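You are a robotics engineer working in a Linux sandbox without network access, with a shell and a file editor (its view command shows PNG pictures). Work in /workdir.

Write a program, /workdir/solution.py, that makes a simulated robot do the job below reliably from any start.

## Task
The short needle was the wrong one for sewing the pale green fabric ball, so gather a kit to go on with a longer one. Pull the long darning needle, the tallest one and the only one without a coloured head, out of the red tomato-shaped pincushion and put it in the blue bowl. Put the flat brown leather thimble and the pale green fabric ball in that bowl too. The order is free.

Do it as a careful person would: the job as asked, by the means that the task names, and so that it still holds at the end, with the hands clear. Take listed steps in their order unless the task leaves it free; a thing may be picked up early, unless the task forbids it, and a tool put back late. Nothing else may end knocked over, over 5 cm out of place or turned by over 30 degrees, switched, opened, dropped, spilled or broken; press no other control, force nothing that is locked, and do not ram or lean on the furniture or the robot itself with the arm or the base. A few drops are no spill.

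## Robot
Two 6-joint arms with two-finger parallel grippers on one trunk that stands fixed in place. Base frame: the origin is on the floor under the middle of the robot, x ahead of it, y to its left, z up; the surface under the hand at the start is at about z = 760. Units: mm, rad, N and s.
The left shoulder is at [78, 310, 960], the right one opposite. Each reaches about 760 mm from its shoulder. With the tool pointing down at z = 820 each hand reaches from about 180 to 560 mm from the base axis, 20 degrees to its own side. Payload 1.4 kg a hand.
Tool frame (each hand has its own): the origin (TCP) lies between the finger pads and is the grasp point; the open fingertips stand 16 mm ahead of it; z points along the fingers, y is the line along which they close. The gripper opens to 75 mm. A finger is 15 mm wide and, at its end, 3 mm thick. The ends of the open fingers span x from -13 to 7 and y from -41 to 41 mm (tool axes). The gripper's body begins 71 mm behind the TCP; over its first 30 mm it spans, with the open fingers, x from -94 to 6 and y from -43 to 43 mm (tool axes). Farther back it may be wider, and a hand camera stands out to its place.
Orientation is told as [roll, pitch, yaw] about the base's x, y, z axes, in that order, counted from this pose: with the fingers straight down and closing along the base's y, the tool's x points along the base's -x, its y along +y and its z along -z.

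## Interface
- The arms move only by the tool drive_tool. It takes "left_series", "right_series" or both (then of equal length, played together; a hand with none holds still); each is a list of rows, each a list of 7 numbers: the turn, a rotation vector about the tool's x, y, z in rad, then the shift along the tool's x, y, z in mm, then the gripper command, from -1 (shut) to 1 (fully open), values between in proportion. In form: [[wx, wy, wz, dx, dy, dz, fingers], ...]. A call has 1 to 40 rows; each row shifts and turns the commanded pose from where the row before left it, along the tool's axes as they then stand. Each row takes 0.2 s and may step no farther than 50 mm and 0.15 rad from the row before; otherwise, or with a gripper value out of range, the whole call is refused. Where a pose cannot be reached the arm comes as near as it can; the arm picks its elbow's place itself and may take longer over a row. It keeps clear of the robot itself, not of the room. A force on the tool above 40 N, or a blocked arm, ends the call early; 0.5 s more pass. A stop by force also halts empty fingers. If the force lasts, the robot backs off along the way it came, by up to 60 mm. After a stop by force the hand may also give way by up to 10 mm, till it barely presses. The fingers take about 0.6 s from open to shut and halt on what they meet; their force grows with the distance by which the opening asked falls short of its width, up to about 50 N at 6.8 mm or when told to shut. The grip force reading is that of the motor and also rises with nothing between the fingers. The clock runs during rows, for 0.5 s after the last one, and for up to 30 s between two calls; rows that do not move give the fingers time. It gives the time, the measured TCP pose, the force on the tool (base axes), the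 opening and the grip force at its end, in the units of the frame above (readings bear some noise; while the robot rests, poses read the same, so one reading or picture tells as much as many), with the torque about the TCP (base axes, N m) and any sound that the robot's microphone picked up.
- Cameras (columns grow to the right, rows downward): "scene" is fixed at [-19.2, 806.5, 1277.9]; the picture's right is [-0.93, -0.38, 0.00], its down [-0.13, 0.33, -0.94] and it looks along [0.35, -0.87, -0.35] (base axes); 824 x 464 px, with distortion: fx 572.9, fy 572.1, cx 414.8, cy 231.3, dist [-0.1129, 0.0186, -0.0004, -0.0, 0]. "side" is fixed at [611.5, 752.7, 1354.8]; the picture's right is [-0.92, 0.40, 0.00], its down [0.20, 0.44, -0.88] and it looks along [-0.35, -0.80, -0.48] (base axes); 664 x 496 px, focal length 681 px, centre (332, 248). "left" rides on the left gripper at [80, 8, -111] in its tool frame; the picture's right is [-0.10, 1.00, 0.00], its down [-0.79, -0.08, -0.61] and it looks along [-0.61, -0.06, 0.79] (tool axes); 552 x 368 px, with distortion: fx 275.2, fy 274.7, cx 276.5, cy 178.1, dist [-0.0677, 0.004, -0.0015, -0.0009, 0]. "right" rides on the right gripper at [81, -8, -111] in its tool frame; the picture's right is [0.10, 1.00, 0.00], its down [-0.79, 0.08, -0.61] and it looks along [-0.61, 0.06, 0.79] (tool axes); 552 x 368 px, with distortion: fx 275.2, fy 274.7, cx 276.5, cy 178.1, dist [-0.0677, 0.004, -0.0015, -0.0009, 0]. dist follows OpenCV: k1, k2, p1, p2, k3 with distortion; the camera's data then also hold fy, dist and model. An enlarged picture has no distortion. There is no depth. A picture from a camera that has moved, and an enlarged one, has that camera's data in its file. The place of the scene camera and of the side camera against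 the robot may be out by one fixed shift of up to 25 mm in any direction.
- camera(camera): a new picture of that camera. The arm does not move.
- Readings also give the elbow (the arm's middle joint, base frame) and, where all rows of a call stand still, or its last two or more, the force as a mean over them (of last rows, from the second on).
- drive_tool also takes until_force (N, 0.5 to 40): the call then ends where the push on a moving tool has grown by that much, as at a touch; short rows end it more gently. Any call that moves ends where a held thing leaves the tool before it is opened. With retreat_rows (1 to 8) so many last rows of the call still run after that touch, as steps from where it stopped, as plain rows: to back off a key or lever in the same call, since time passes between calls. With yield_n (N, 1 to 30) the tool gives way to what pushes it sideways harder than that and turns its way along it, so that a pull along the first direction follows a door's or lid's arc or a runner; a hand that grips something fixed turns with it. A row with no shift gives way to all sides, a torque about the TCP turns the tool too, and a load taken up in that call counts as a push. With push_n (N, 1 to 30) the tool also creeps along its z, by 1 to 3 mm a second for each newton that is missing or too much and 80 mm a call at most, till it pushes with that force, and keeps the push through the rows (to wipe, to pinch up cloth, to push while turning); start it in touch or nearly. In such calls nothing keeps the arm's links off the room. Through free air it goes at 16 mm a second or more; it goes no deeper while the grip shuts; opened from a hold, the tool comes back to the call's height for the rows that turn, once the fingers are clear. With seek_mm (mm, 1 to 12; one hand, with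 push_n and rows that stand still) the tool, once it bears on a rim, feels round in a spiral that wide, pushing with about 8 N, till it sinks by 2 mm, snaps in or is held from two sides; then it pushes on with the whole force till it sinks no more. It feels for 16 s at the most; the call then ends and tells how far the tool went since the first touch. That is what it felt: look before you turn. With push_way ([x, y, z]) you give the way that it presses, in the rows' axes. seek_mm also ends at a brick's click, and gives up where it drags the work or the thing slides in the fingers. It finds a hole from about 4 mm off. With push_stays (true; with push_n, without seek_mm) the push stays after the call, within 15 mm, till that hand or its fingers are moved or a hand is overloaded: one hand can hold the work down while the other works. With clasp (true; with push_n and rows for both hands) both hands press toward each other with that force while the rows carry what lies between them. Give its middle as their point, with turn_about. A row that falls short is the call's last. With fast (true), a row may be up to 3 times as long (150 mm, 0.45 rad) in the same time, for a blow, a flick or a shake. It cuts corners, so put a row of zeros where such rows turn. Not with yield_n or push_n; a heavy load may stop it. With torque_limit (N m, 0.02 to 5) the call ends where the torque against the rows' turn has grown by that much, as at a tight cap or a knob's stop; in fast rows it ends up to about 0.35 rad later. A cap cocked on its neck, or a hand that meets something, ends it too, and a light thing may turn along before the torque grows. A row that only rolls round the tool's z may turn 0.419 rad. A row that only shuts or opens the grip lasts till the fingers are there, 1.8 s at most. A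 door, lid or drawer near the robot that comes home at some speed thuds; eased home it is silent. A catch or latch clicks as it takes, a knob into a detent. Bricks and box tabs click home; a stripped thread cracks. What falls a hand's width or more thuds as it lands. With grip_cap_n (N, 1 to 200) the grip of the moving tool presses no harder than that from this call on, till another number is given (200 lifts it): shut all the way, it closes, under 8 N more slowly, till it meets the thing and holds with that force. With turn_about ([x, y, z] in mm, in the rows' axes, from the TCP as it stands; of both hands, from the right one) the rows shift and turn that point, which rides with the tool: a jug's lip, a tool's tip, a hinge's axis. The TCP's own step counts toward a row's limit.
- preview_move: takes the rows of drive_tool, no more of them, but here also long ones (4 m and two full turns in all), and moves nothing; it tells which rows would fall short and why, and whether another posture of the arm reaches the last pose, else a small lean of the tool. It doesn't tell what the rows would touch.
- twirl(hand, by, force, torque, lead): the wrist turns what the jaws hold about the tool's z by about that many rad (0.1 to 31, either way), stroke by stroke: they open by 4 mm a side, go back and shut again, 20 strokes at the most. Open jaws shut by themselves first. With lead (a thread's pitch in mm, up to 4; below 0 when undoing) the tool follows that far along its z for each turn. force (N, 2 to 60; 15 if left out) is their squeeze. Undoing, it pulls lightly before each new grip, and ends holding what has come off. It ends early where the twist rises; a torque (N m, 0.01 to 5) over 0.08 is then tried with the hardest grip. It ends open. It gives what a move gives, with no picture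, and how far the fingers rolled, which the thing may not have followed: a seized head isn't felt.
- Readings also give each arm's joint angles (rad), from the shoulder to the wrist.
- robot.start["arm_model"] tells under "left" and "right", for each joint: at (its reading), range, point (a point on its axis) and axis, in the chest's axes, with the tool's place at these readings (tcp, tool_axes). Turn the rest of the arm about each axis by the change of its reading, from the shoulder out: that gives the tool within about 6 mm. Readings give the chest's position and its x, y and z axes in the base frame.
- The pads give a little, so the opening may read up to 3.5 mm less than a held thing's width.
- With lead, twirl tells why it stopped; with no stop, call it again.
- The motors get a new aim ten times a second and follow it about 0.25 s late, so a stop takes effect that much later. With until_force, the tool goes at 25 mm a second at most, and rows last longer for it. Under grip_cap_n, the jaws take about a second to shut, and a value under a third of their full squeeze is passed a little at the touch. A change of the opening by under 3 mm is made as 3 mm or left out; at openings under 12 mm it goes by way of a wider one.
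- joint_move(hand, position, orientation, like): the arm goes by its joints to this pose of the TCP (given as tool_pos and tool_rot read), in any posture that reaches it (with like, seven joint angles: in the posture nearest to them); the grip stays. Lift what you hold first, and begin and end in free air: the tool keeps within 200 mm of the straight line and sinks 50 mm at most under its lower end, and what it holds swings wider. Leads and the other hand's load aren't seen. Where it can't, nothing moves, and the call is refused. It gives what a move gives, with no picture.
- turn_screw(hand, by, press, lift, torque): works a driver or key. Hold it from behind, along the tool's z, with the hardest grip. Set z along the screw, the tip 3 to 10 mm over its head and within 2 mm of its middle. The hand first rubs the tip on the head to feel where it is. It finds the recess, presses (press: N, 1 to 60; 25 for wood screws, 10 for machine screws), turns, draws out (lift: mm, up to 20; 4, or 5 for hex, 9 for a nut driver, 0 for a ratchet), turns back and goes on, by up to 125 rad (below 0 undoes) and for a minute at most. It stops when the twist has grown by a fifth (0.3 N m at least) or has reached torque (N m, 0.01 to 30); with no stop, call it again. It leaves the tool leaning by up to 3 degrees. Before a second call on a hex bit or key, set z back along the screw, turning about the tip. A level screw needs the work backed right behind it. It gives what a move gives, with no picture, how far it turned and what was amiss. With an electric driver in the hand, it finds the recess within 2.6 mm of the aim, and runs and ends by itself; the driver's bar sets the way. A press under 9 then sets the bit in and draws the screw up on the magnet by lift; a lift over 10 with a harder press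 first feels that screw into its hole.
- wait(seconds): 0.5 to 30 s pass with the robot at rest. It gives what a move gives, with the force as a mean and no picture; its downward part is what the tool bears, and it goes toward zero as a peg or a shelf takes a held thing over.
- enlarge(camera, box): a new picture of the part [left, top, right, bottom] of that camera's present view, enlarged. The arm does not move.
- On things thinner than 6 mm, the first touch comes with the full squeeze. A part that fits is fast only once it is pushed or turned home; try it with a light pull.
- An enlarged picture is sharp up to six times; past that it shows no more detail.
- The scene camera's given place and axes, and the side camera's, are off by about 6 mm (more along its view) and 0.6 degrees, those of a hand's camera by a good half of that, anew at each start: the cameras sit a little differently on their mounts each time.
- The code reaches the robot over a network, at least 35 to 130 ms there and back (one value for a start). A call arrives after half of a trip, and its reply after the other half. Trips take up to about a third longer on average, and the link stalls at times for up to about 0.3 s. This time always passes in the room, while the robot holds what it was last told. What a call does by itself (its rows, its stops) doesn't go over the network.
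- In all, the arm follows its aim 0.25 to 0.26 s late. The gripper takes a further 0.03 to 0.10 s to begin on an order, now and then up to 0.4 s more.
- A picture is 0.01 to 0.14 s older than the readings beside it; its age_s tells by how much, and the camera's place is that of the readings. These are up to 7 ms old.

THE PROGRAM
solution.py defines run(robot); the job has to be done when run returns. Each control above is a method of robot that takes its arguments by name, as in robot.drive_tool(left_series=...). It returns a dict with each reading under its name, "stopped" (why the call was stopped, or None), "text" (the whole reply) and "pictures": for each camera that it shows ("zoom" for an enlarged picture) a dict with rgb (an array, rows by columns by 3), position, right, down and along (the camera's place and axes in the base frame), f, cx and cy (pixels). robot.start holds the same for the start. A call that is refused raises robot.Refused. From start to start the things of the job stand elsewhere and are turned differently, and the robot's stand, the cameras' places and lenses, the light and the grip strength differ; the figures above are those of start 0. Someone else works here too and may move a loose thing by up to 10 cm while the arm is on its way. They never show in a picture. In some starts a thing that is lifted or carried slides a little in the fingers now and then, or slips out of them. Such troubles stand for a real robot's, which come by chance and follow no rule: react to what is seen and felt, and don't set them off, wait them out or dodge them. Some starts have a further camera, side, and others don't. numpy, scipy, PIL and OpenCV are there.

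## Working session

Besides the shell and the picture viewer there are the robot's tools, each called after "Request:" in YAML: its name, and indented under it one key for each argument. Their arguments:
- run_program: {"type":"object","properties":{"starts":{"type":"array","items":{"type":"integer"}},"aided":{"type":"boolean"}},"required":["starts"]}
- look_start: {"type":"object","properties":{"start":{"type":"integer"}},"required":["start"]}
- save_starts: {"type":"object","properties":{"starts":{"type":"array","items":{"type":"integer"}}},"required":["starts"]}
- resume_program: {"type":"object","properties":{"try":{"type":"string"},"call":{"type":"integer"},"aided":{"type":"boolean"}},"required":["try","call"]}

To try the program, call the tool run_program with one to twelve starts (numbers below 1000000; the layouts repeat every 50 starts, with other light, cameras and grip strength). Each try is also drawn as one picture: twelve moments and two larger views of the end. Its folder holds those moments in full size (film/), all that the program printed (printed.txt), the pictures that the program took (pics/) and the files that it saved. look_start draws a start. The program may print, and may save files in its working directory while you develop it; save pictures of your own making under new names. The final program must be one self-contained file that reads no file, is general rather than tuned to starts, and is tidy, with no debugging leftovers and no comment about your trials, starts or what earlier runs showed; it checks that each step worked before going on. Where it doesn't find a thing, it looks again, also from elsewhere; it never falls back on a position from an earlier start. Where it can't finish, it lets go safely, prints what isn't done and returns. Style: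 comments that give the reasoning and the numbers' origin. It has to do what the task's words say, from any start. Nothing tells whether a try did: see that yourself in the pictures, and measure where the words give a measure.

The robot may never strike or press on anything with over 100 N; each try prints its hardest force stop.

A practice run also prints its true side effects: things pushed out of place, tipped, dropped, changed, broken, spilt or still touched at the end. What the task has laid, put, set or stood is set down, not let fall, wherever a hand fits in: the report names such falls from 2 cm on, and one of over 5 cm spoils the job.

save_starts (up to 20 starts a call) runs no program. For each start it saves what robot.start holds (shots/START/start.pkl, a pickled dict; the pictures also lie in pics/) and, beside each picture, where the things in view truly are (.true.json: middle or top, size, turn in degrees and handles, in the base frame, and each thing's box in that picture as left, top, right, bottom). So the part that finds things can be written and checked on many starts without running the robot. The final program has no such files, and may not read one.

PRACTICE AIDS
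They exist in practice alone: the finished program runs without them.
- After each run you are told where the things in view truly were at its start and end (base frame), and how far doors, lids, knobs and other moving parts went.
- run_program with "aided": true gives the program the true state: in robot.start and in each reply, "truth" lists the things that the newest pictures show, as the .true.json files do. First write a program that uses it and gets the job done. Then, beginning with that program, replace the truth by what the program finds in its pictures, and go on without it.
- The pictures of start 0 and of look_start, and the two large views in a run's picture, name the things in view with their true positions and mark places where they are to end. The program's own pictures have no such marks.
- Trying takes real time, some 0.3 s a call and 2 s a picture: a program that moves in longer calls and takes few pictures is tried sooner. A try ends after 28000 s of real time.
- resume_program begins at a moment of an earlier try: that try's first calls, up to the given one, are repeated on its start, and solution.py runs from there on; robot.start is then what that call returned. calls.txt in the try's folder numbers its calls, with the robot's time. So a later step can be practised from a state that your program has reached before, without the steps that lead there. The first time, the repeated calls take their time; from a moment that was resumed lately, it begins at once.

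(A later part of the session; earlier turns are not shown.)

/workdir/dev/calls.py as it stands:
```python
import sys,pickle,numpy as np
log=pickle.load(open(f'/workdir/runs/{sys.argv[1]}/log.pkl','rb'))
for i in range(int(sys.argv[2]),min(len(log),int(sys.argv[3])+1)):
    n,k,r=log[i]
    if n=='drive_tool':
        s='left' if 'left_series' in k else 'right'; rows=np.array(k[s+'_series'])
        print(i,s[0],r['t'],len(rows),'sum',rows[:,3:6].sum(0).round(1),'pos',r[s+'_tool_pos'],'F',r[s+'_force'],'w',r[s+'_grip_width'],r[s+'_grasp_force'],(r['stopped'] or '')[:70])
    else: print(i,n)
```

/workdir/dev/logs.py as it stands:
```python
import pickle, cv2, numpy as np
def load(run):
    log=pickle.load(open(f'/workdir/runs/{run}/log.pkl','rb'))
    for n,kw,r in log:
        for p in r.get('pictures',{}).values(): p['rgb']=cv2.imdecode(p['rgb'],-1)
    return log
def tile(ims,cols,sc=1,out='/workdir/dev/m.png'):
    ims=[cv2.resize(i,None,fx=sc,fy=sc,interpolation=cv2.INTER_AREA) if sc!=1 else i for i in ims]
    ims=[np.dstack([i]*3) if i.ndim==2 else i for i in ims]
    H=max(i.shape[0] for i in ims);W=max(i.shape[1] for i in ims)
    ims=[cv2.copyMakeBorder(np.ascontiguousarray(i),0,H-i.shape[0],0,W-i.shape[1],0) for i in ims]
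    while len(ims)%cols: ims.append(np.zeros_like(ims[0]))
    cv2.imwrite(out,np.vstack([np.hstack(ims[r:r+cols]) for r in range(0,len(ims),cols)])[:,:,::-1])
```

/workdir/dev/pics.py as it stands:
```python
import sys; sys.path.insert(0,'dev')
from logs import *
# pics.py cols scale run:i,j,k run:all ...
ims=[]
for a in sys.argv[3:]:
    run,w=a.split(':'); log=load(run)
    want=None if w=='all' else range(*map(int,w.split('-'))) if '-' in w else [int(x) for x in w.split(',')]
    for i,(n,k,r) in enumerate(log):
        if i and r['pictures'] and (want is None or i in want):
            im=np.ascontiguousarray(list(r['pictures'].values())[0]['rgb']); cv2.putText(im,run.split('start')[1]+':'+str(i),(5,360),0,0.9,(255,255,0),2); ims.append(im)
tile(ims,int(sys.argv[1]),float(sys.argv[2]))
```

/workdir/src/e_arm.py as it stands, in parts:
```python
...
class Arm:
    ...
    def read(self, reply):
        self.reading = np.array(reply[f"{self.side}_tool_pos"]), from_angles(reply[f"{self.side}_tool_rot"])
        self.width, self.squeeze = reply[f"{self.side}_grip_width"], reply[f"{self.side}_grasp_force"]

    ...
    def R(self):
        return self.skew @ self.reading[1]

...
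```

```bash
cd /workdir && for r in 012_start9 012_start10 012_start11; do echo == $r; sed -n '/down needle/,/sight thimble/p' runs/$r/notes.txt | grep -vE 'survey|offset|skew' | cut -c1-140 | head -24; done; python3 - <<'E'
import pickle,numpy as np
for run in ['012_start9','012_start10','012_start11','012_start13']:
    log=pickle.load(open(f'/workdir/runs/{run}/log.pkl','rb')); last=None; out=[]
    for i,(n,k,r) in enumerate(log):
        for t in r.get('truth',[]):
            if 'darning' in t['name'] and i>38:
                c=np.array(t['centre']).round()
                if last is None or np.abs(c-last).max()>2: out.append(f"{i}:{c.astype(int).tolist()} {t['yaw']:.0f}")
                last=c; size=t.get('size')
    print(run,size,' '.join(out)[:700])
E
```

```text
== 012_start9
[38] down needle [ 2.7 -2.9  4.1] middle z 772.22 0.00 52.50
[40] TROUBLE needle dev: laid aside
[49] sound (thud, thud)
[58] lying needle 0.84 [ 535.5 -128.3  772.2] 90.96 17
[61] lying needle 0.82 [ 594.1 -172.9  772.2] 88.68 34
[64] lying needle 0.97 [ 537.5 -149.1  772.2] 89.29 58
[68] lying needle 0.68 [ 546.8 -162.6  772.2] 90.64 21
[73] lying needle 0.65 [ 538.7 -139.6  772.2] 88.96 25
[78] lying needle 0.68 [ 538.1 -117.7  772.2] 89.53 23
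[83] lying needle 0.74 [ 546.3 -151.5  772.2] 89.21 27
[87] !! stopped in row 7 (right hand): the force on the tool passed its limit at 40 ()
[87] TROUBLE needle stopped in row 7 (right hand): the force on the tool passed its limit at 40 N (the readings are from after the stop); th
[91] lying needle 0.85 [ 595.6 -176.9  772.2] 90.71 26
[94] lying needle 0.94 [ 537.3 -149.7  772.2] 89.19 49
[97] lying needle 0.90 [ 597.1 -188.   772.2] 87.08 27
[101] TROUBLE needle the needle is no longer where it was
[105] lying needle 0.86 [ 536.7 -162.4  772.2] 89.41 33
[108] lying needle 0.85 [ 596.2 -203.1  772.2] 90.80 29
[111] lying needle 0.92 [ 537.1 -175.5  772.2] 89.18 22
[115] lying needle 0.74 [ 546.7 -161.4  772.2] 90.33 26
[120] lying needle 0.70 [ 547.3 -139.   772.2] 91.47 28
[125] lying needle 0.71 [ 546.8 -146.3  772.2] 88.52 22
[131] !! stopped in row 15 (right hand): the arm was blocked (hand on something outs ()
[131] TROUBLE needle stopped in row 15 (right hand): the arm was blocked (hand on something outside); the commanded pose is now the measured
== 012_start10
[39] down needle [ 0.4 -0.7 10.4] middle z 777.68 0.00 48.20
[41] TROUBLE needle dev: laid aside
[45] lying needle 0.96 [371.6 127.  777.7] 35.39 8
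[49] lying needle 0.96 [375.3 120.9 777.7] 36.25 8
[53] touch needle [-0.6  0.2  6.5]
[54] grip needle 0.00 38.70 [ 0.1 -0.8  0.9]
[57] in hand 0.00
[57] TROUBLE needle the needle is not in the fingers
[61] lying needle 0.95 [370.5 126.4 760. ] 36.33 6
[65] lying needle 0.98 [375.6 126.3 760. ] 36.85 8
[69] touch needle [ 0.5 -0.3  0. ]
[70] grip needle 0.00 39.00 [ 1.5 -0.7  1.3]
[74] sight bowl (([426.   1. 803.] 0.99 0.00 True))
[74] set down needle [ -1.3   2.2 -16. ] axes z [ 0.1 -0.1 -1. ] x [-0.9 -0.5 -0. ]
[78] in hand 0.03
[78] TROUBLE needle the needle is not in the fingers
[82] sight bowl (([424.   6. 803.] 0.96 0.00 True))
[87] lying needle 0.47 [487.4  45.7 760. ] 145.88 6
[90] lying needle 0.45 [497.6  21.6 760. ] 128.68 4
[94] lying needle 0.84 [585.6  32.  760. ] 92.13 12
[99] lying needle 0.79 [632.9  40.2 760. ] 91.49 32
[104] lying needle 0.80 [633.4  16.3 760. ] 91.14 27
[104] TROUBLE needle the needle is out of reach
[108] lying needle 0.79 [630.9 -13.  760. ] 87.22 33
== 012_start11
[49] down needle [ 4.  -4.3  7.2] middle z 776.00 0.00 48.80
[51] TROUBLE needle dev: laid aside
[66] lying needle 0.98 [ 369.9 -104.1  776. ] -140.87 30
[70] lying needle 0.97 [ 369.5 -102.8  776. ] -140.82 17
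[74] touch needle [ 0.8 -0.4  4.4]
[75] grip needle 0.00 41.60 [ 0.9 -0.5 -0.1]
[78] in hand 0.01
[78] TROUBLE needle the needle is not in the fingers
[82] lying needle 0.97 [382.3 -98.8 760. ] 39.44 19
[86] lying needle 0.96 [ 379.4 -101.1  760. ] -140.80 10
[90] touch needle [-1.  -0.7 -0.1]
[91] grip needle 0.00 45.30 [-0.2 -1.5  1.1]
[94] in hand 1.00
[97] in hand 0.76
[99] sight bowl (([441.  87. 803.] 0.99 0.00 True))
[102] in hand 0.03
[102] TROUBLE needle the needle is not in the fingers
[107] sight bowl (([441.  78. 803.] 0.88 0.00 True))
[112] lying needle 0.44 [505.8 126.6 760. ] 137.52 5
[115] lying needle 0.44 [491.5 122.4 760. ] 145.16 6
[119] lying needle 0.24 [550.  111.2 760. ] 48.38 5
[119] TROUBLE needle the needle is no longer where it was
[123] sight bowl (([441.  77. 803.] 0.89 0.00 True))
[128] lying needle 0.46 [493.8 122.8 760. ] 148.53 7
012_start9 [60.0, 1.0, 1.0] 39:[421, -172, 770] -130 40:[411, -164, 824] -131 41:[410, -163, 845] -131 42:[246, 432, 972] 179 47:[245, 427, 760] 142 48:[243, 426, 622] 124 49:[229, 434, 0] 81
012_start10 [60.0, 1.0, 1.0] 39:[378, 119, 766] -144 40:[379, 119, 760] -145 54:[376, 122, 760] -145 70:[372, 127, 760] -146 155:[377, 125, 760] -146
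012_start11 [60.0, 1.0, 1.0] 39:[370, -95, 878] -112 42:[372, -98, 843] -112 45:[371, -97, 797] -112 46:[371, -97, 774] -112 47:[374, -102, 770] -114 50:[374, -104, 760] -141 75:[379, -105, 760] -140
012_start13 [60.0, 1.0, 1.0] 39:[425, 146, 760] -130 180:[416, 191, 760] 122
```

```bash
cd /workdir && python3 - <<'E'
import pickle,numpy as np
from scipy.spatial.transform import Rotation as Ro
def fa(r): return Ro.from_euler("xyz", r).as_matrix() @ np.diag([-1.0, 1.0, -1.0])
for run,i in [('012_start9',39),('012_start10',40),('012_start11',50),('012_start13',39),('011_start2',46),('011_start12',43)]:
    log=pickle.load(open(f'/workdir/runs/{run}/log.pkl','rb')); R=fa(log[i][2]['left_tool_rot'])
    print(run,'z comps of x,y,z',R[2].round(2), log[i][2]['left_tool_pos'], log[i][2]['left_grip_width'], list(log[i][2]['pictures']))
E
python3 dev/pics.py 4 0.75 012_start9:38,39,40,41,64,73 012_start10:49,53,54,57,87,94 012_start11:90,91,94,112
```

```text
012_start9 z comps of x,y,z [ 0.12 -0.53 -0.84] [437.4, -166.5, 784.1] 14.0 []
012_start10 z comps of x,y,z [ 0.4  -0.19 -0.9 ] [399.4, 132.5, 783.6] 14.0 []
012_start11 z comps of x,y,z [ 0.22 -0.57 -0.8 ] [381.9, -89.9, 788.1] 14.0 []
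012_start13 z comps of x,y,z [ 0.33  0.   -0.95] [438.5, 165.7, 777.1] 14.0 []
011_start2 z comps of x,y,z [ 0.24 -0.01 -0.97] [418.3, 108.9, 787.6] 13.9 []
011_start12 z comps of x,y,z [ 0.04 -0.27 -0.96] [534.9, 18.8, 799.0] 14.0 []
```

View /workdir/dev/m.png

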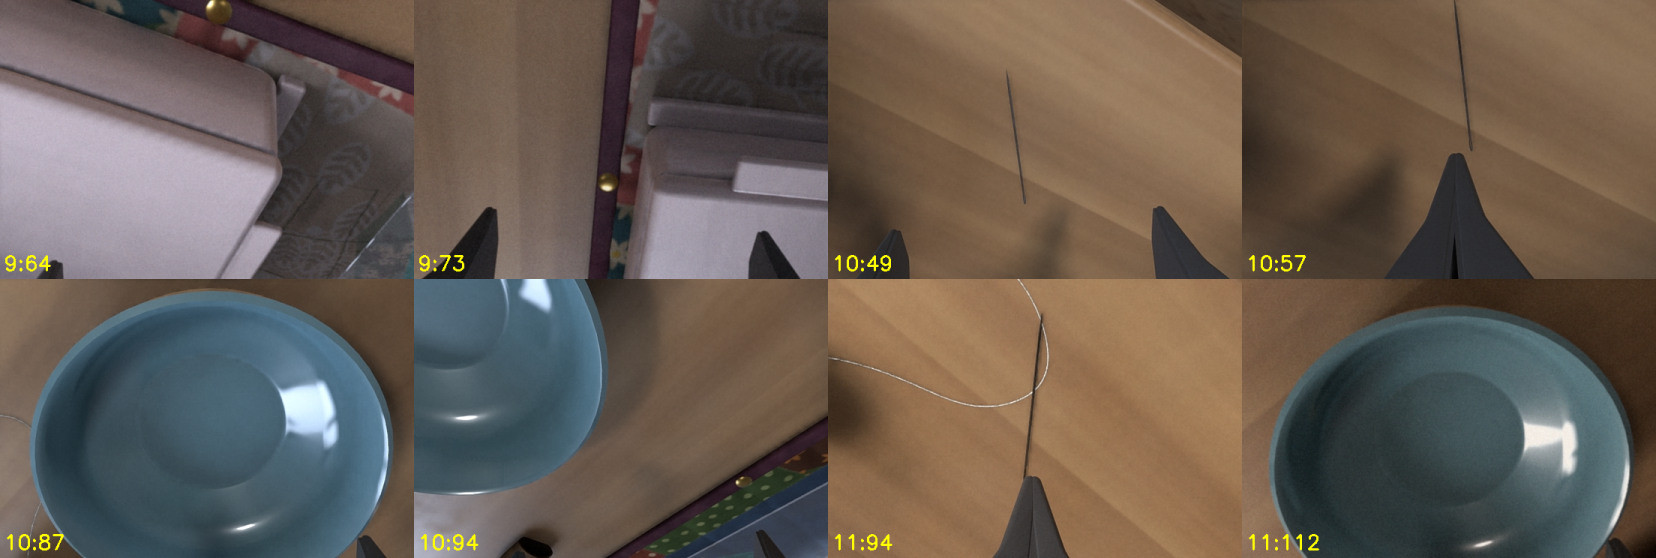

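```bash
cd /workdir && python3 dev/calls.py 012_start10 65 71; cat > solution.py <<'E'
import numpy as np
from scipy.spatial.transform import Rotation as Ro
def fa(r): return Ro.from_euler("xyz", r).as_matrix() @ np.diag([-1.0, 1.0, -1.0])
def run(robot):
    st = {'r': robot.start}
    def go(shift=(0,0,0), g=18, n=4, **k):
        R = fa(st['r']['left_tool_rot']); d = R.T @ np.array(shift, float) / n
        st['r'] = r = robot.drive_tool(left_series=[[0,0,0,*map(float,d), 2*g/75-1]]*n, **k); return r
    def tell(tag):
        r = st['r']; t = [t for t in r.get('truth', []) if 'darning' in t['name']]
        print(tag, r['left_tool_pos'], r['left_force'], r['left_grip_width'], r['left_grasp_force'], t and t[0]['centre'], r['stopped'])
    tell('start'); print(fa(st['r']['left_tool_rot'])[2].round(3))
    for extra in (0, 15, 35):
        if extra: go((0,0,-extra))
        tell(f'pressed {extra}')
        go(g=0, n=6); tell('shut')
        go((0,0,40+extra), g=0); tell('up')
        go((0,0,-40), g=0); go(g=18); tell('open')
E
```

```text
65 enlarge
66 l 105.2 6 sum [-6.8 -3.2 44.7] pos [377.8, 124.5, 811.9] F [0.0, -0.5, 1.7] w 17.8 0.0 
67 l 106.8 5 sum [-0.7  2.7 22.6] pos [375.9, 125.6, 789.6] F [-0.8, -0.2, 1.4] w 17.8 0.2 
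68 l 108.9 8 sum [-1.7 -0.1 27.3] pos [376.3, 126.0, 776.8] F [-2.9, 0.2, 10.1] w 17.9 0.6 
69 l 110.1 3 sum [  0.9   0.  -15.5] pos [376.1, 126.0, 777.3] F [-0.3, -0.2, 2.6] w 17.8 0.0 
70 l 111.7 4 sum [0. 0. 0.] pos [377.1, 125.6, 778.6] F [1.0, -0.2, 2.3] w 0.0 39.0 
71 l 114.2 10 sum [  3.4  -4.  -80.7] pos [374.2, 126.7, 847.1] F [-0.2, 1.7, -1.9] w 0.0 39.3 
```

Request:
resume_program:
  try: "012_start10"
  call: 68
  aided: true

```text
start 10: the program ran to its end; ended at 130 s after 14 calls; force stops 0; side effects: none; picture: runs/013_start10/film.png
truly, at the start (base frame, mm): scrap bowl middle [427.0, -2.0, 782.0], turned 96.0 degrees; leather thimble middle [543.0, -142.0, 766.0], turned -88.0 degrees; fabric ball middle [430.0, -130.0, 775.0], turned -90.0 degrees
truly, at the end (base frame, mm): scrap bowl middle [427.0, -2.0, 782.0], turned 96.0 degrees; leather thimble middle [543.0, -142.0, 766.0], turned -88.0 degrees; fabric ball middle [430.0, -130.0, 775.0], turned -90.0 degrees; pincushion middle [564.0, 154.0, 782.0], turned 94.0 degrees; stray fabric scrap middle [734.0, -9.0, 766.0], its own corners [[728.0, 5.0, 766.0], [727.0, -17.0, 766.0], [739.0, -18.0, 766.0], [740.0, -7.0, 766.0]], 100% lying open; frosted craft mat middle [785.0, 100.0, 765.0], turned -90.0 degrees
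truly, parts that move: bail of the pot of finished beads turns from 0 (shut) to 165 (open) degrees: -0 at the start, -0 to -0 on the way, -0 at the end; bail of the small aluminium pot turns from 0 (shut) to 165 (open) degrees: -0 at the start, -0 to -0 on the way, -0 at the end; sewing box lid turns from 0 (shut) to 93 (open) degrees: -0 at the start, -0 to -0 on the way, -0 at the end
start [376.4, 126.1, 776.7] [-2.6, 0.2, 10.0] 17.9 0.9 [] None
[ 0.058 -0.012 -0.998]
pressed 0 [376.4, 126.1, 776.7] [-2.6, 0.2, 10.0] 17.9 0.9 [] None
shut [375.6, 129.3, 776.6] [-1.4, 1.6, 10.8] 0.0 39.5 [] None
up [370.6, 131.5, 792.0] [3.1, -0.2, -3.5] 0.0 38.8 [] None
open [383.9, 120.9, 776.9] [0.4, -0.2, 9.7] 18.1 0.1 [] None
pressed 15 [384.1, 121.1, 776.4] [-2.9, 3.2, 17.3] 18.1 0.4 [] None
shut [378.5, 127.8, 775.9] [-3.5, 4.0, 17.4] 0.0 38.7 [] None
up [369.6, 129.8, 792.0] [-1.0, 0.7, -2.1] 0.0 38.3 [] None
open [384.5, 119.8, 776.7] [-1.3, 1.3, 9.3] 18.1 0.0 [] None
pressed 35 [384.7, 119.3, 775.8] [-5.6, 3.3, 26.9] 18.2 1.6 [] None
shut [379.4, 126.5, 775.8] [-1.7, 4.3, 28.1] 0.0 37.7 [] None
up [369.9, 127.3, 792.5] [3.5, -0.2, -3.1] 0.0 36.8 [] None
open [382.5, 117.7, 776.9] [0.2, 0.3, 8.2] 18.1 0.0 [] None
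```

```bash
cd /workdir && python3 - <<'E'
s=open('solution.py').read()
s=s.replace("r = st['r']; t = [t for t in r.get('truth', [])","r = st['r']; c = robot.enlarge(camera='left', box=[190,90,370,210]) if tag in ('shut','up') or 'pressed' in tag else {}; t = [t for t in c.get('truth', [])")
open('solution.py','w').write(s)
E
```

```text
(no output)
```

Request:
resume_program:
  try: "012_start10"
  call: 68
  aided: true

```text
start 10: the program ran to its end; ended at 131 s after 23 calls; force stops 0; side effects: none; picture: runs/014_start10/film.png
truly, at the start (base frame, mm): scrap bowl middle [427.0, -2.0, 782.0], turned 96.0 degrees; leather thimble middle [543.0, -142.0, 766.0], turned -88.0 degrees; fabric ball middle [430.0, -130.0, 775.0], turned -90.0 degrees
truly, at the end (base frame, mm): long darning needle middle [368.0, 132.0, 760.0], turned -145.0 degrees; scrap bowl middle [427.0, -2.0, 782.0], turned 96.0 degrees; leather thimble middle [543.0, -142.0, 766.0], turned -88.0 degrees; fabric ball middle [430.0, -130.0, 775.0], turned -90.0 degrees; pincushion middle [564.0, 154.0, 782.0], turned 94.0 degrees; stray fabric scrap middle [734.0, -9.0, 766.0], its own corners [[728.0, 5.0, 766.0], [727.0, -17.0, 766.0], [739.0, -18.0, 766.0], [740.0, -7.0, 766.0]], 100% lying open; frosted craft mat middle [785.0, 100.0, 765.0], turned -90.0 degrees; stray fabric scrap middle [810.0, 76.0, 766.0], its own corners [[799.0, 81.0, 766.0], [796.0, 75.0, 766.0], [828.0, 70.0, 766.0], [817.0, 79.0, 766.0]], 100% lying open; fabric scrap middle [780.0, -76.0, 766.0], its own corners [[777.0, -71.0, 766.0], [775.0, -81.0, 766.0], [782.0, -84.0, 766.0], [785.0, -70.0, 767.0]], 100% lying open
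start [376.4, 126.1, 776.7] [-2.6, 0.2, 10.0] 17.9 0.9 [] None
[ 0.058 -0.012 -0.998]
pressed 0 [376.4, 126.1, 776.7] [-2.6, 0.2, 10.0] 17.9 0.9 [376.0, 122.0, 760.0] None
shut [373.7, 129.5, 776.6] [-2.3, 2.5, 11.0] 0.0 39.4 [369.0, 131.0, 760.0] None
up [370.3, 131.5, 792.5] [-0.2, 0.9, -2.0] 0.0 39.8 [368.0, 132.0, 760.0] None
open [383.5, 121.7, 776.6] [-2.3, 1.3, 9.6] 18.1 0.1 [] None
pressed 15 [383.6, 121.6, 776.1] [-2.4, 2.2, 17.7] 18.1 0.5 [368.0, 132.0, 760.0] None
shut [378.0, 128.7, 776.0] [-1.7, 3.0, 17.4] 0.0 38.8 [368.0, 132.0, 760.0] None
up [369.3, 129.7, 791.8] [0.9, 0.2, -3.1] 0.0 38.9 [368.0, 132.0, 760.0] None
open [383.9, 119.3, 777.0] [-0.2, 0.9, 8.7] 18.1 0.0 [] None
pressed 35 [384.0, 119.0, 775.7] [-5.1, 3.7, 28.6] 18.2 0.7 [368.0, 132.0, 760.0] None
shut [378.9, 125.9, 775.7] [-4.3, 5.1, 28.2] 0.0 37.7 [368.0, 132.0, 760.0] None
up [369.7, 127.7, 793.1] [1.3, 0.8, -2.2] 0.0 37.2 [368.0, 132.0, 760.0] None
open [382.2, 118.6, 777.0] [-2.8, 0.9, 9.4] 18.1 0.0 [] None
```

```bash
cd /workdir && ls runs/014_start10/pics | head -20; python3 - <<'E'
import cv2,glob,numpy as np
f=sorted(glob.glob('/workdir/runs/014_start10/pics/*zoom*.png'))[-9:]
ims=[cv2.resize(cv2.imread(x),(450,300)) for x in f]
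cv2.imwrite('/workdir/dev/m.png',np.vstack([np.hstack(ims[i:i+3]) for i in range(0,9,3)]))
E
```

```text
087_zoom.json
087_zoom.png
089_zoom.json
089_zoom.png
091_zoom.json
091_zoom.png
096_zoom.json
096_zoom.png
098_zoom.json
098_zoom.png
101_zoom.json
101_zoom.png
105_zoom.json
105_zoom.png
107_zoom.json
107_zoom.png
110_zoom.json
110_zoom.png
```

View /workdir/dev/m.png

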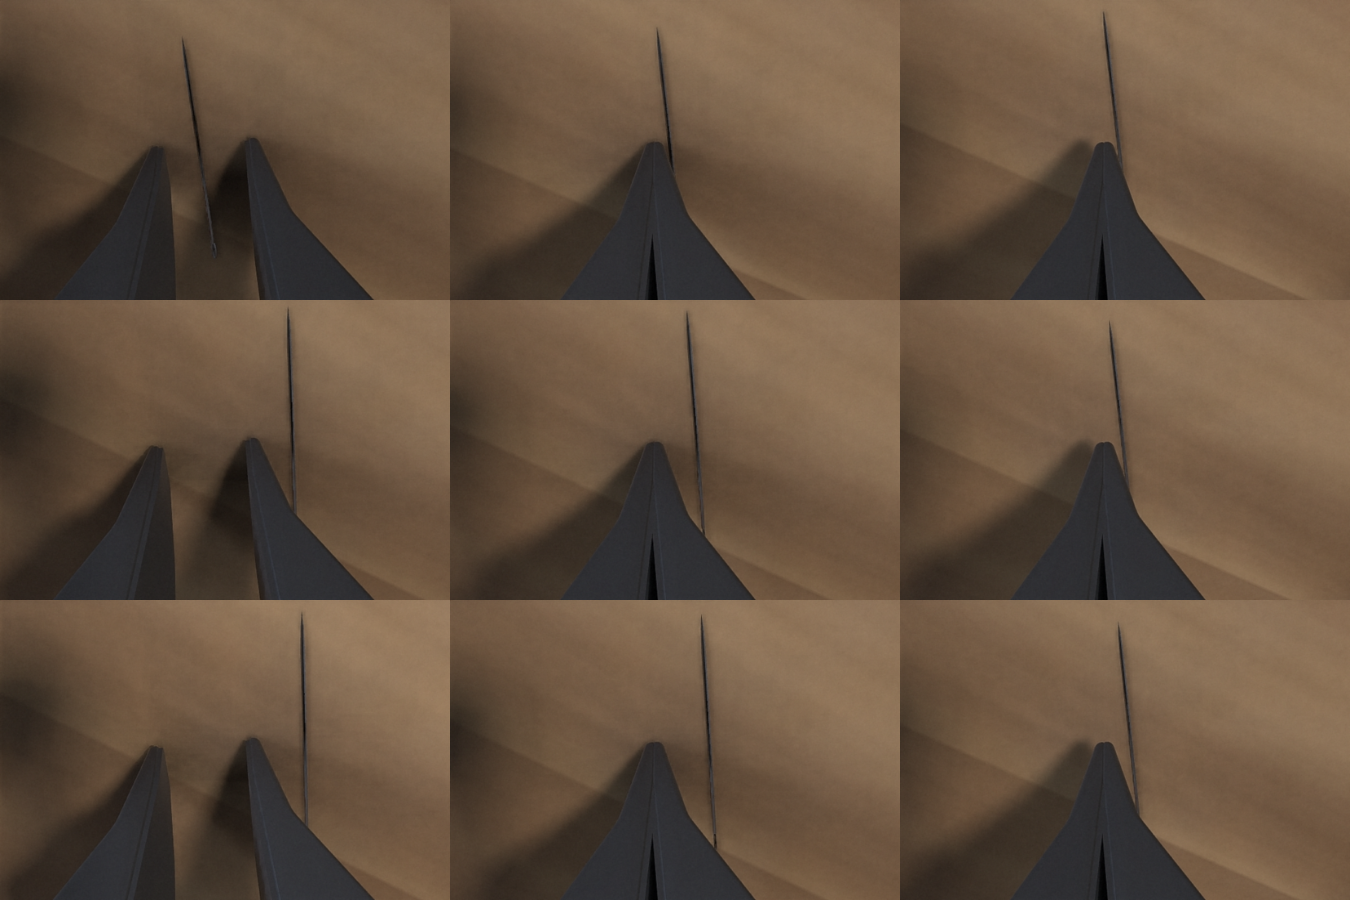

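```bash
cd /workdir && cat > dev/exp_pinch.py <<'E'
import numpy as np
from scipy.spatial.transform import Rotation as Ro
def fa(r): return Ro.from_euler("xyz", r).as_matrix() @ np.diag([-1.0, 1.0, -1.0])
TRIALS = []
def run(robot):
    r = robot.start; P = np.array(r['left_tool_pos']); R = fa(r['left_tool_rot'])
    S = {'p': P - [0, 0, 19], 'R': R, 'r': r}
    def go(p, R=None, g=18, n=4, **k):
        R = S['R'] if R is None else R
        w = Ro.from_matrix(R @ S['R'].T).as_rotvec(); n = max(n, int(np.linalg.norm(w) / 0.12) + 1); rows = []; A = S['R']
        for _ in range(n):
            rows.append([*map(float, A.T @ w / n), *map(float, A.T @ (p - S['p']) / n), 2 * g / 75 - 1]); A = Ro.from_rotvec(w / n).as_matrix() @ A
        S['p'], S['R'] = np.array(p, float), R; S['r'] = robot.drive_tool(left_series=rows, **k)
        if S['r']['stopped']: print('stop', S['r']['stopped'][:50]); S['p'] = np.array(S['r']['left_tool_pos'])
    def pos(): return np.array(S['r']['left_tool_pos'])
    def needle():
        t = [t for t in robot.camera(camera='left').get('truth', []) if 'darning' in t['name']]
        return (np.array(t[0]['centre']), t[0]['yaw']) if t else (None, None)
    U = np.array([0, 0, 1.0]); N, yaw = needle()
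    for tilt, roll, force, press in TRIALS:
        head = (yaw - 36 + 90) % 180 - 90 + 36
        A = fa(np.radians([roll, -tilt, head - 2])); T = N + [0.4, 4.1, 0] - A @ [0, 0, 16]; T[2] = 777
        go(S['p'] + 50 * U if S['p'][2] < 800 else S['p']); go(T + 35 * U, A); go(T + 2 * U)
        for _ in range(2): go(S['p'] + (T - pos()) * [1, 1, 0])
        q = S['p'].copy(); q[2] = 777 - 8 - press / 0.5; go(q, n=6); a = pos(); f = S['r']['left_force'][2]
        go(q, g=0, n=8, grip_cap_n=force); go(q, g=0, n=3, grip_cap_n=200); b = pos()
        go(q + 60 * U, g=0, n=6); M, y2 = needle()
        print(tilt, roll, force, press, 'off', ((a - T) @ A[:, 1]).round(1), 'z', a[2], 'F', f, 'slide', ((b - a) @ A[:, 1]).round(1), 'needle', M is not None and (((M - N) @ A[:, 1]).round(0), M[2]), 'LIFTED' if M is None or M[2] > 765 else '')
        if M is None or M[2] > 765: go(T - 4 * U, g=0); go(T - 4 * U, g=18); go(T + 50 * U); M, y2 = needle()
        N, yaw = M, y2
E
python3 - <<'E'
s=open('/workdir/dev/exp_pinch.py').read().replace("TRIALS = []","TRIALS = [(t, r, f, 4) for t in (0, 15, 30) for r in (-4, 0, 4) for f in (6, 200)]")
open('/workdir/solution.py','w').write(s)
E
```

```text
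(no output)
```

Request:
resume_program:
  try: "012_start10"
  call: 68
  aided: true

```text
start 10: the program ran to its end; ended at 370 s after 181 calls; force stops 0; side effects: none; picture: runs/015_start10/film.png
truly, at the start (base frame, mm): scrap bowl middle [427.0, -2.0, 782.0], turned 96.0 degrees; leather thimble middle [543.0, -142.0, 766.0], turned -88.0 degrees; fabric ball middle [430.0, -130.0, 775.0], turned -90.0 degrees
truly, at the end (base frame, mm): long darning needle middle [343.0, 125.0, 760.0], turned -151.0 degrees; scrap bowl middle [427.0, -2.0, 782.0], turned 96.0 degrees; leather thimble middle [543.0, -142.0, 766.0], turned -88.0 degrees; fabric ball middle [430.0, -130.0, 775.0], turned -90.0 degrees; pincushion middle [564.0, 154.0, 782.0], turned 94.0 degrees; stray fabric scrap middle [734.0, -9.0, 766.0], its own corners [[728.0, 5.0, 766.0], [727.0, -17.0, 766.0], [739.0, -18.0, 766.0], [740.0, -7.0, 766.0]], 100% lying open
0 -4 6 4 off -1.0 z 776.8 F 8.3 slide 1.2 needle (np.float64(2.0), np.float64(760.0)) 
0 -4 200 4 off 0.2 z 776.7 F 10.1 slide 8.0 needle (np.float64(0.0), np.float64(760.0)) 
0 0 6 4 off -0.5 z 776.4 F 8.3 slide 0.1 needle (np.float64(7.0), np.float64(760.0)) 
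0 0 200 4 off 1.0 z 776.3 F 8.7 slide -0.1 needle (np.float64(1.0), np.float64(760.0)) 
0 4 6 4 off -1.0 z 777.1 F 10.7 slide -5.3 needle (np.float64(4.0), np.float64(760.0)) 
0 4 200 4 off 0.5 z 777.3 F 7.4 slide -4.9 needle (np.float64(-7.0), np.float64(760.0)) 
15 -4 6 4 off -1.6 z 774.5 F 10.7 slide 0.7 needle (np.float64(0.0), np.float64(760.0)) 
15 -4 200 4 off 0.3 z 774.5 F 10.5 slide -1.3 needle (np.float64(3.0), np.float64(760.0)) 
15 0 6 4 off -0.5 z 774.2 F 8.4 slide 0.1 needle (np.float64(3.0), np.float64(760.0)) 
15 0 200 4 off -0.3 z 774.1 F 8.3 slide -1.1 needle (np.float64(1.0), np.float64(760.0)) 
15 4 6 4 off -0.3 z 775.0 F 8.5 slide -6.1 needle (np.float64(-4.0), np.float64(760.0)) 
15 4 200 4 off -0.1 z 775.2 F 8.4 slide -5.8 needle (np.float64(-12.0), np.float64(760.0)) 
30 -4 6 4 off -1.2 z 772.0 F 6.1 slide 6.6 needle (np.float64(10.0), np.float64(760.0)) 
30 -4 200 4 off 0.9 z 771.3 F 6.7 slide -0.2 needle (np.float64(-2.0), np.float64(760.0)) 
30 0 6 4 off -0.4 z 771.8 F 8.8 slide -0.1 needle (np.float64(6.0), np.float64(760.0)) 
30 0 200 4 off -1.3 z 771.9 F 8.5 slide 0.8 needle (np.float64(1.0), np.float64(760.0)) 
30 4 6 4 off 0.5 z 772.9 F 8.3 slide -6.7 needle (np.float64(0.0), np.float64(760.0)) 
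30 4 200 4 off -1.9 z 772.7 F 5.9 slide -6.7 needle (np.float64(0.0), np.float64(760.0))
```

```bash
cd /workdir && python3 - <<'E'
s=open('/workdir/dev/exp_pinch.py').read().replace("TRIALS = []","TRIALS = [(t, 0, f, p) for t in (-15, 0, 20, 42) for p in (12, 22) for f in (6, 200)]").replace("(((M - N) @ A[:, 1]).round(0), M[2])","(int((M - N) @ A[:, 1]), int(M[2]))")
open('/workdir/solution.py','w').write(s)
E
```

```text
(no output)
```

Request:
resume_program:
  try: "012_start10"
  call: 68
  aided: true

```text
start 10: the program ran to its end; ended at 344 s after 161 calls; force stops 2, the hardest at 44 N; side effects: none; picture: runs/016_start10/film.png
truly, at the start (base frame, mm): scrap bowl middle [427.0, -2.0, 782.0], turned 96.0 degrees; leather thimble middle [543.0, -142.0, 766.0], turned -88.0 degrees; fabric ball middle [430.0, -130.0, 775.0], turned -90.0 degrees
truly, at the end (base frame, mm): long darning needle middle [390.0, 140.0, 760.0], turned -137.0 degrees; scrap bowl middle [427.0, -2.0, 782.0], turned 96.0 degrees; leather thimble middle [543.0, -142.0, 766.0], turned -88.0 degrees; fabric ball middle [430.0, -130.0, 775.0], turned -90.0 degrees; pincushion middle [564.0, 154.0, 782.0], turned 94.0 degrees; stray fabric scrap middle [734.0, -9.0, 766.0], its own corners [[728.0, 5.0, 766.0], [727.0, -17.0, 766.0], [739.0, -18.0, 766.0], [740.0, -7.0, 766.0]], 100% lying open; frosted craft mat middle [785.0, 100.0, 765.0], turned -90.0 degrees; pot of finished beads middle [680.0, 465.0, 790.0], turned 10.0 degrees
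-15 0 6 12 off 0.1 z 780.0 F 16.1 slide -2.1 needle (3, 760) 
-15 0 200 12 off -0.6 z 779.7 F 16.1 slide 3.1 needle (8, 760) 
-15 0 6 22 off -1.1 z 779.4 F 25.2 slide -19.7 needle (-12, 760) 
-15 0 200 22 off -1.1 z 779.4 F 24.4 slide 8.9 needle (12, 760) 
0 0 6 12 off -0.8 z 775.7 F 17.5 slide -12.0 needle (-12, 760) 
0 0 200 12 off -0.0 z 775.7 F 16.7 slide 7.4 needle (0, 760) 
0 0 6 22 off -0.3 z 775.2 F 28.0 slide 8.0 needle (0, 760) 
0 0 200 22 off -1.4 z 775.0 F 28.0 slide 8.1 needle (0, 760) 
20 0 6 12 off -0.9 z 773.5 F 17.3 slide 5.4 needle (0, 760) 
20 0 200 12 off 0.1 z 773.5 F 18.4 slide 4.7 needle (1, 760) 
20 0 6 22 off 1.0 z 770.7 F 30.4 slide 1.8 needle (0, 760) 
20 0 200 22 off 1.1 z 769.9 F 30.0 slide 2.4 needle (3, 760) 
42 0 6 12 off -0.6 z 769.0 F 15.6 slide -4.4 needle (3, 760) 
42 0 200 12 off 0.2 z 768.2 F 18.8 slide -2.1 needle (4, 760) 
stop stopped in row 1 (left hand): the force on the too
42 0 6 22 off -1.0 z 764.3 F 30.6 slide -10.6 needle (-13, 760) 
stop stopped in row 1 (left hand): the force on the too
42 0 200 22 off -3.6 z 764.0 F 29.7 slide -12.0 needle (4, 760)
```

```bash
cd /workdir && python3 - <<'E'
s=open('/workdir/dev/exp_pinch.py').read().replace("TRIALS = []","TRIALS = [(t, 0, f, p) for t in (0, 20) for p in (0, 6) for f in (0.15, 0.5, 0.9, 1.5)]").replace("(((M - N) @ A[:, 1]).round(0), M[2])","(int((M - N) @ A[:, 1]), int(M[2]))")
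s=s.replace("go(q, g=0, n=8, grip_cap_n=force); go(q, g=0, n=3, grip_cap_n=200); b = pos()","go(q, g=force, n=8); b = pos(); w = S['r']['left_grip_width'], S['r']['left_grasp_force']")
s=s.replace("go(q + 60 * U, g=0, n=6)","go(q + 60 * U, g=force, n=6)").replace("print(tilt, roll, force, press,","print(tilt, roll, force, press, w,").replace("go(T - 4 * U, g=0);","go(T - 4 * U, g=force);")
open('/workdir/solution.py','w').write(s)
E
```

```text
(no output)
```

Request:
resume_program:
  try: "012_start10"
  call: 68
  aided: true

```text
start 10: the program ran to its end; ended at 314 s after 145 calls; force stops 1, the hardest at 40 N; side effects: none; picture: runs/017_start10/film.png
truly, at the start (base frame, mm): scrap bowl middle [427.0, -2.0, 782.0], turned 96.0 degrees; leather thimble middle [543.0, -142.0, 766.0], turned -88.0 degrees; fabric ball middle [430.0, -130.0, 775.0], turned -90.0 degrees
truly, at the end (base frame, mm): long darning needle middle [331.0, 168.0, 760.0], turned -169.0 degrees; scrap bowl middle [427.0, -2.0, 782.0], turned 96.0 degrees; leather thimble middle [543.0, -142.0, 766.0], turned -88.0 degrees; fabric ball middle [430.0, -130.0, 775.0], turned -90.0 degrees; pincushion middle [564.0, 154.0, 782.0], turned 94.0 degrees
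0 0 0.15 0 (0.0, 39.3) off -0.4 z 776.6 F 3.9 slide 1.8 needle (9, 760) 
stop stopped in row 1 (left hand): the force on the too
0 0 0.5 0 (0.0, 38.7) off -0.3 z 776.5 F 3.9 slide 1.7 needle (4, 760) 
0 0 0.9 0 (0.0, 39.0) off -1.2 z 776.5 F 4.9 slide -1.9 needle (6, 760) 
0 0 1.5 0 (2.2, 0.6) off -0.6 z 776.5 F 5.2 slide 5.6 needle (9, 760) 
0 0 0.15 6 (0.0, 37.8) off 0.9 z 776.0 F 12.5 slide 1.5 needle (4, 760) 
0 0 0.5 6 (0.0, 38.4) off -1.1 z 775.9 F 14.6 slide 4.7 needle (0, 760) 
0 0 0.9 6 (0.0, 37.8) off 0.1 z 776.0 F 12.5 slide 2.6 needle (0, 760) 
0 0 1.5 6 (3.1, 4.4) off -0.6 z 775.9 F 13.0 slide 2.6 needle (0, 760) 
20 0 0.15 0 (0.0, 35.9) off -0.8 z 773.7 F 3.9 slide -0.6 needle (7, 760) 
20 0 0.5 0 (0.0, 39.3) off -0.2 z 773.7 F 5.1 slide -1.4 needle (6, 760) 
20 0 0.9 0 (0.0, 38.7) off -1.4 z 773.0 F 4.7 slide 0.8 needle (-9, 760) 
20 0 1.5 0 (2.7, 2.9) off -2.1 z 773.4 F 5.2 slide 0.9 needle (3, 760) 
20 0 0.15 6 (0.0, 36.6) off -0.7 z 772.7 F 15.7 slide -1.7 needle (8, 760) 
20 0 0.5 6 (0.0, 39.4) off -1.1 z 772.5 F 16.3 slide -3.2 needle (5, 760) 
20 0 0.9 6 (0.0, 39.3) off -0.9 z 772.5 F 18.4 slide -2.8 needle (4, 760) 
20 0 1.5 6 (1.5, 0.3) off -0.3 z 772.3 F 19.4 slide -4.5 needle (1, 760)
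```

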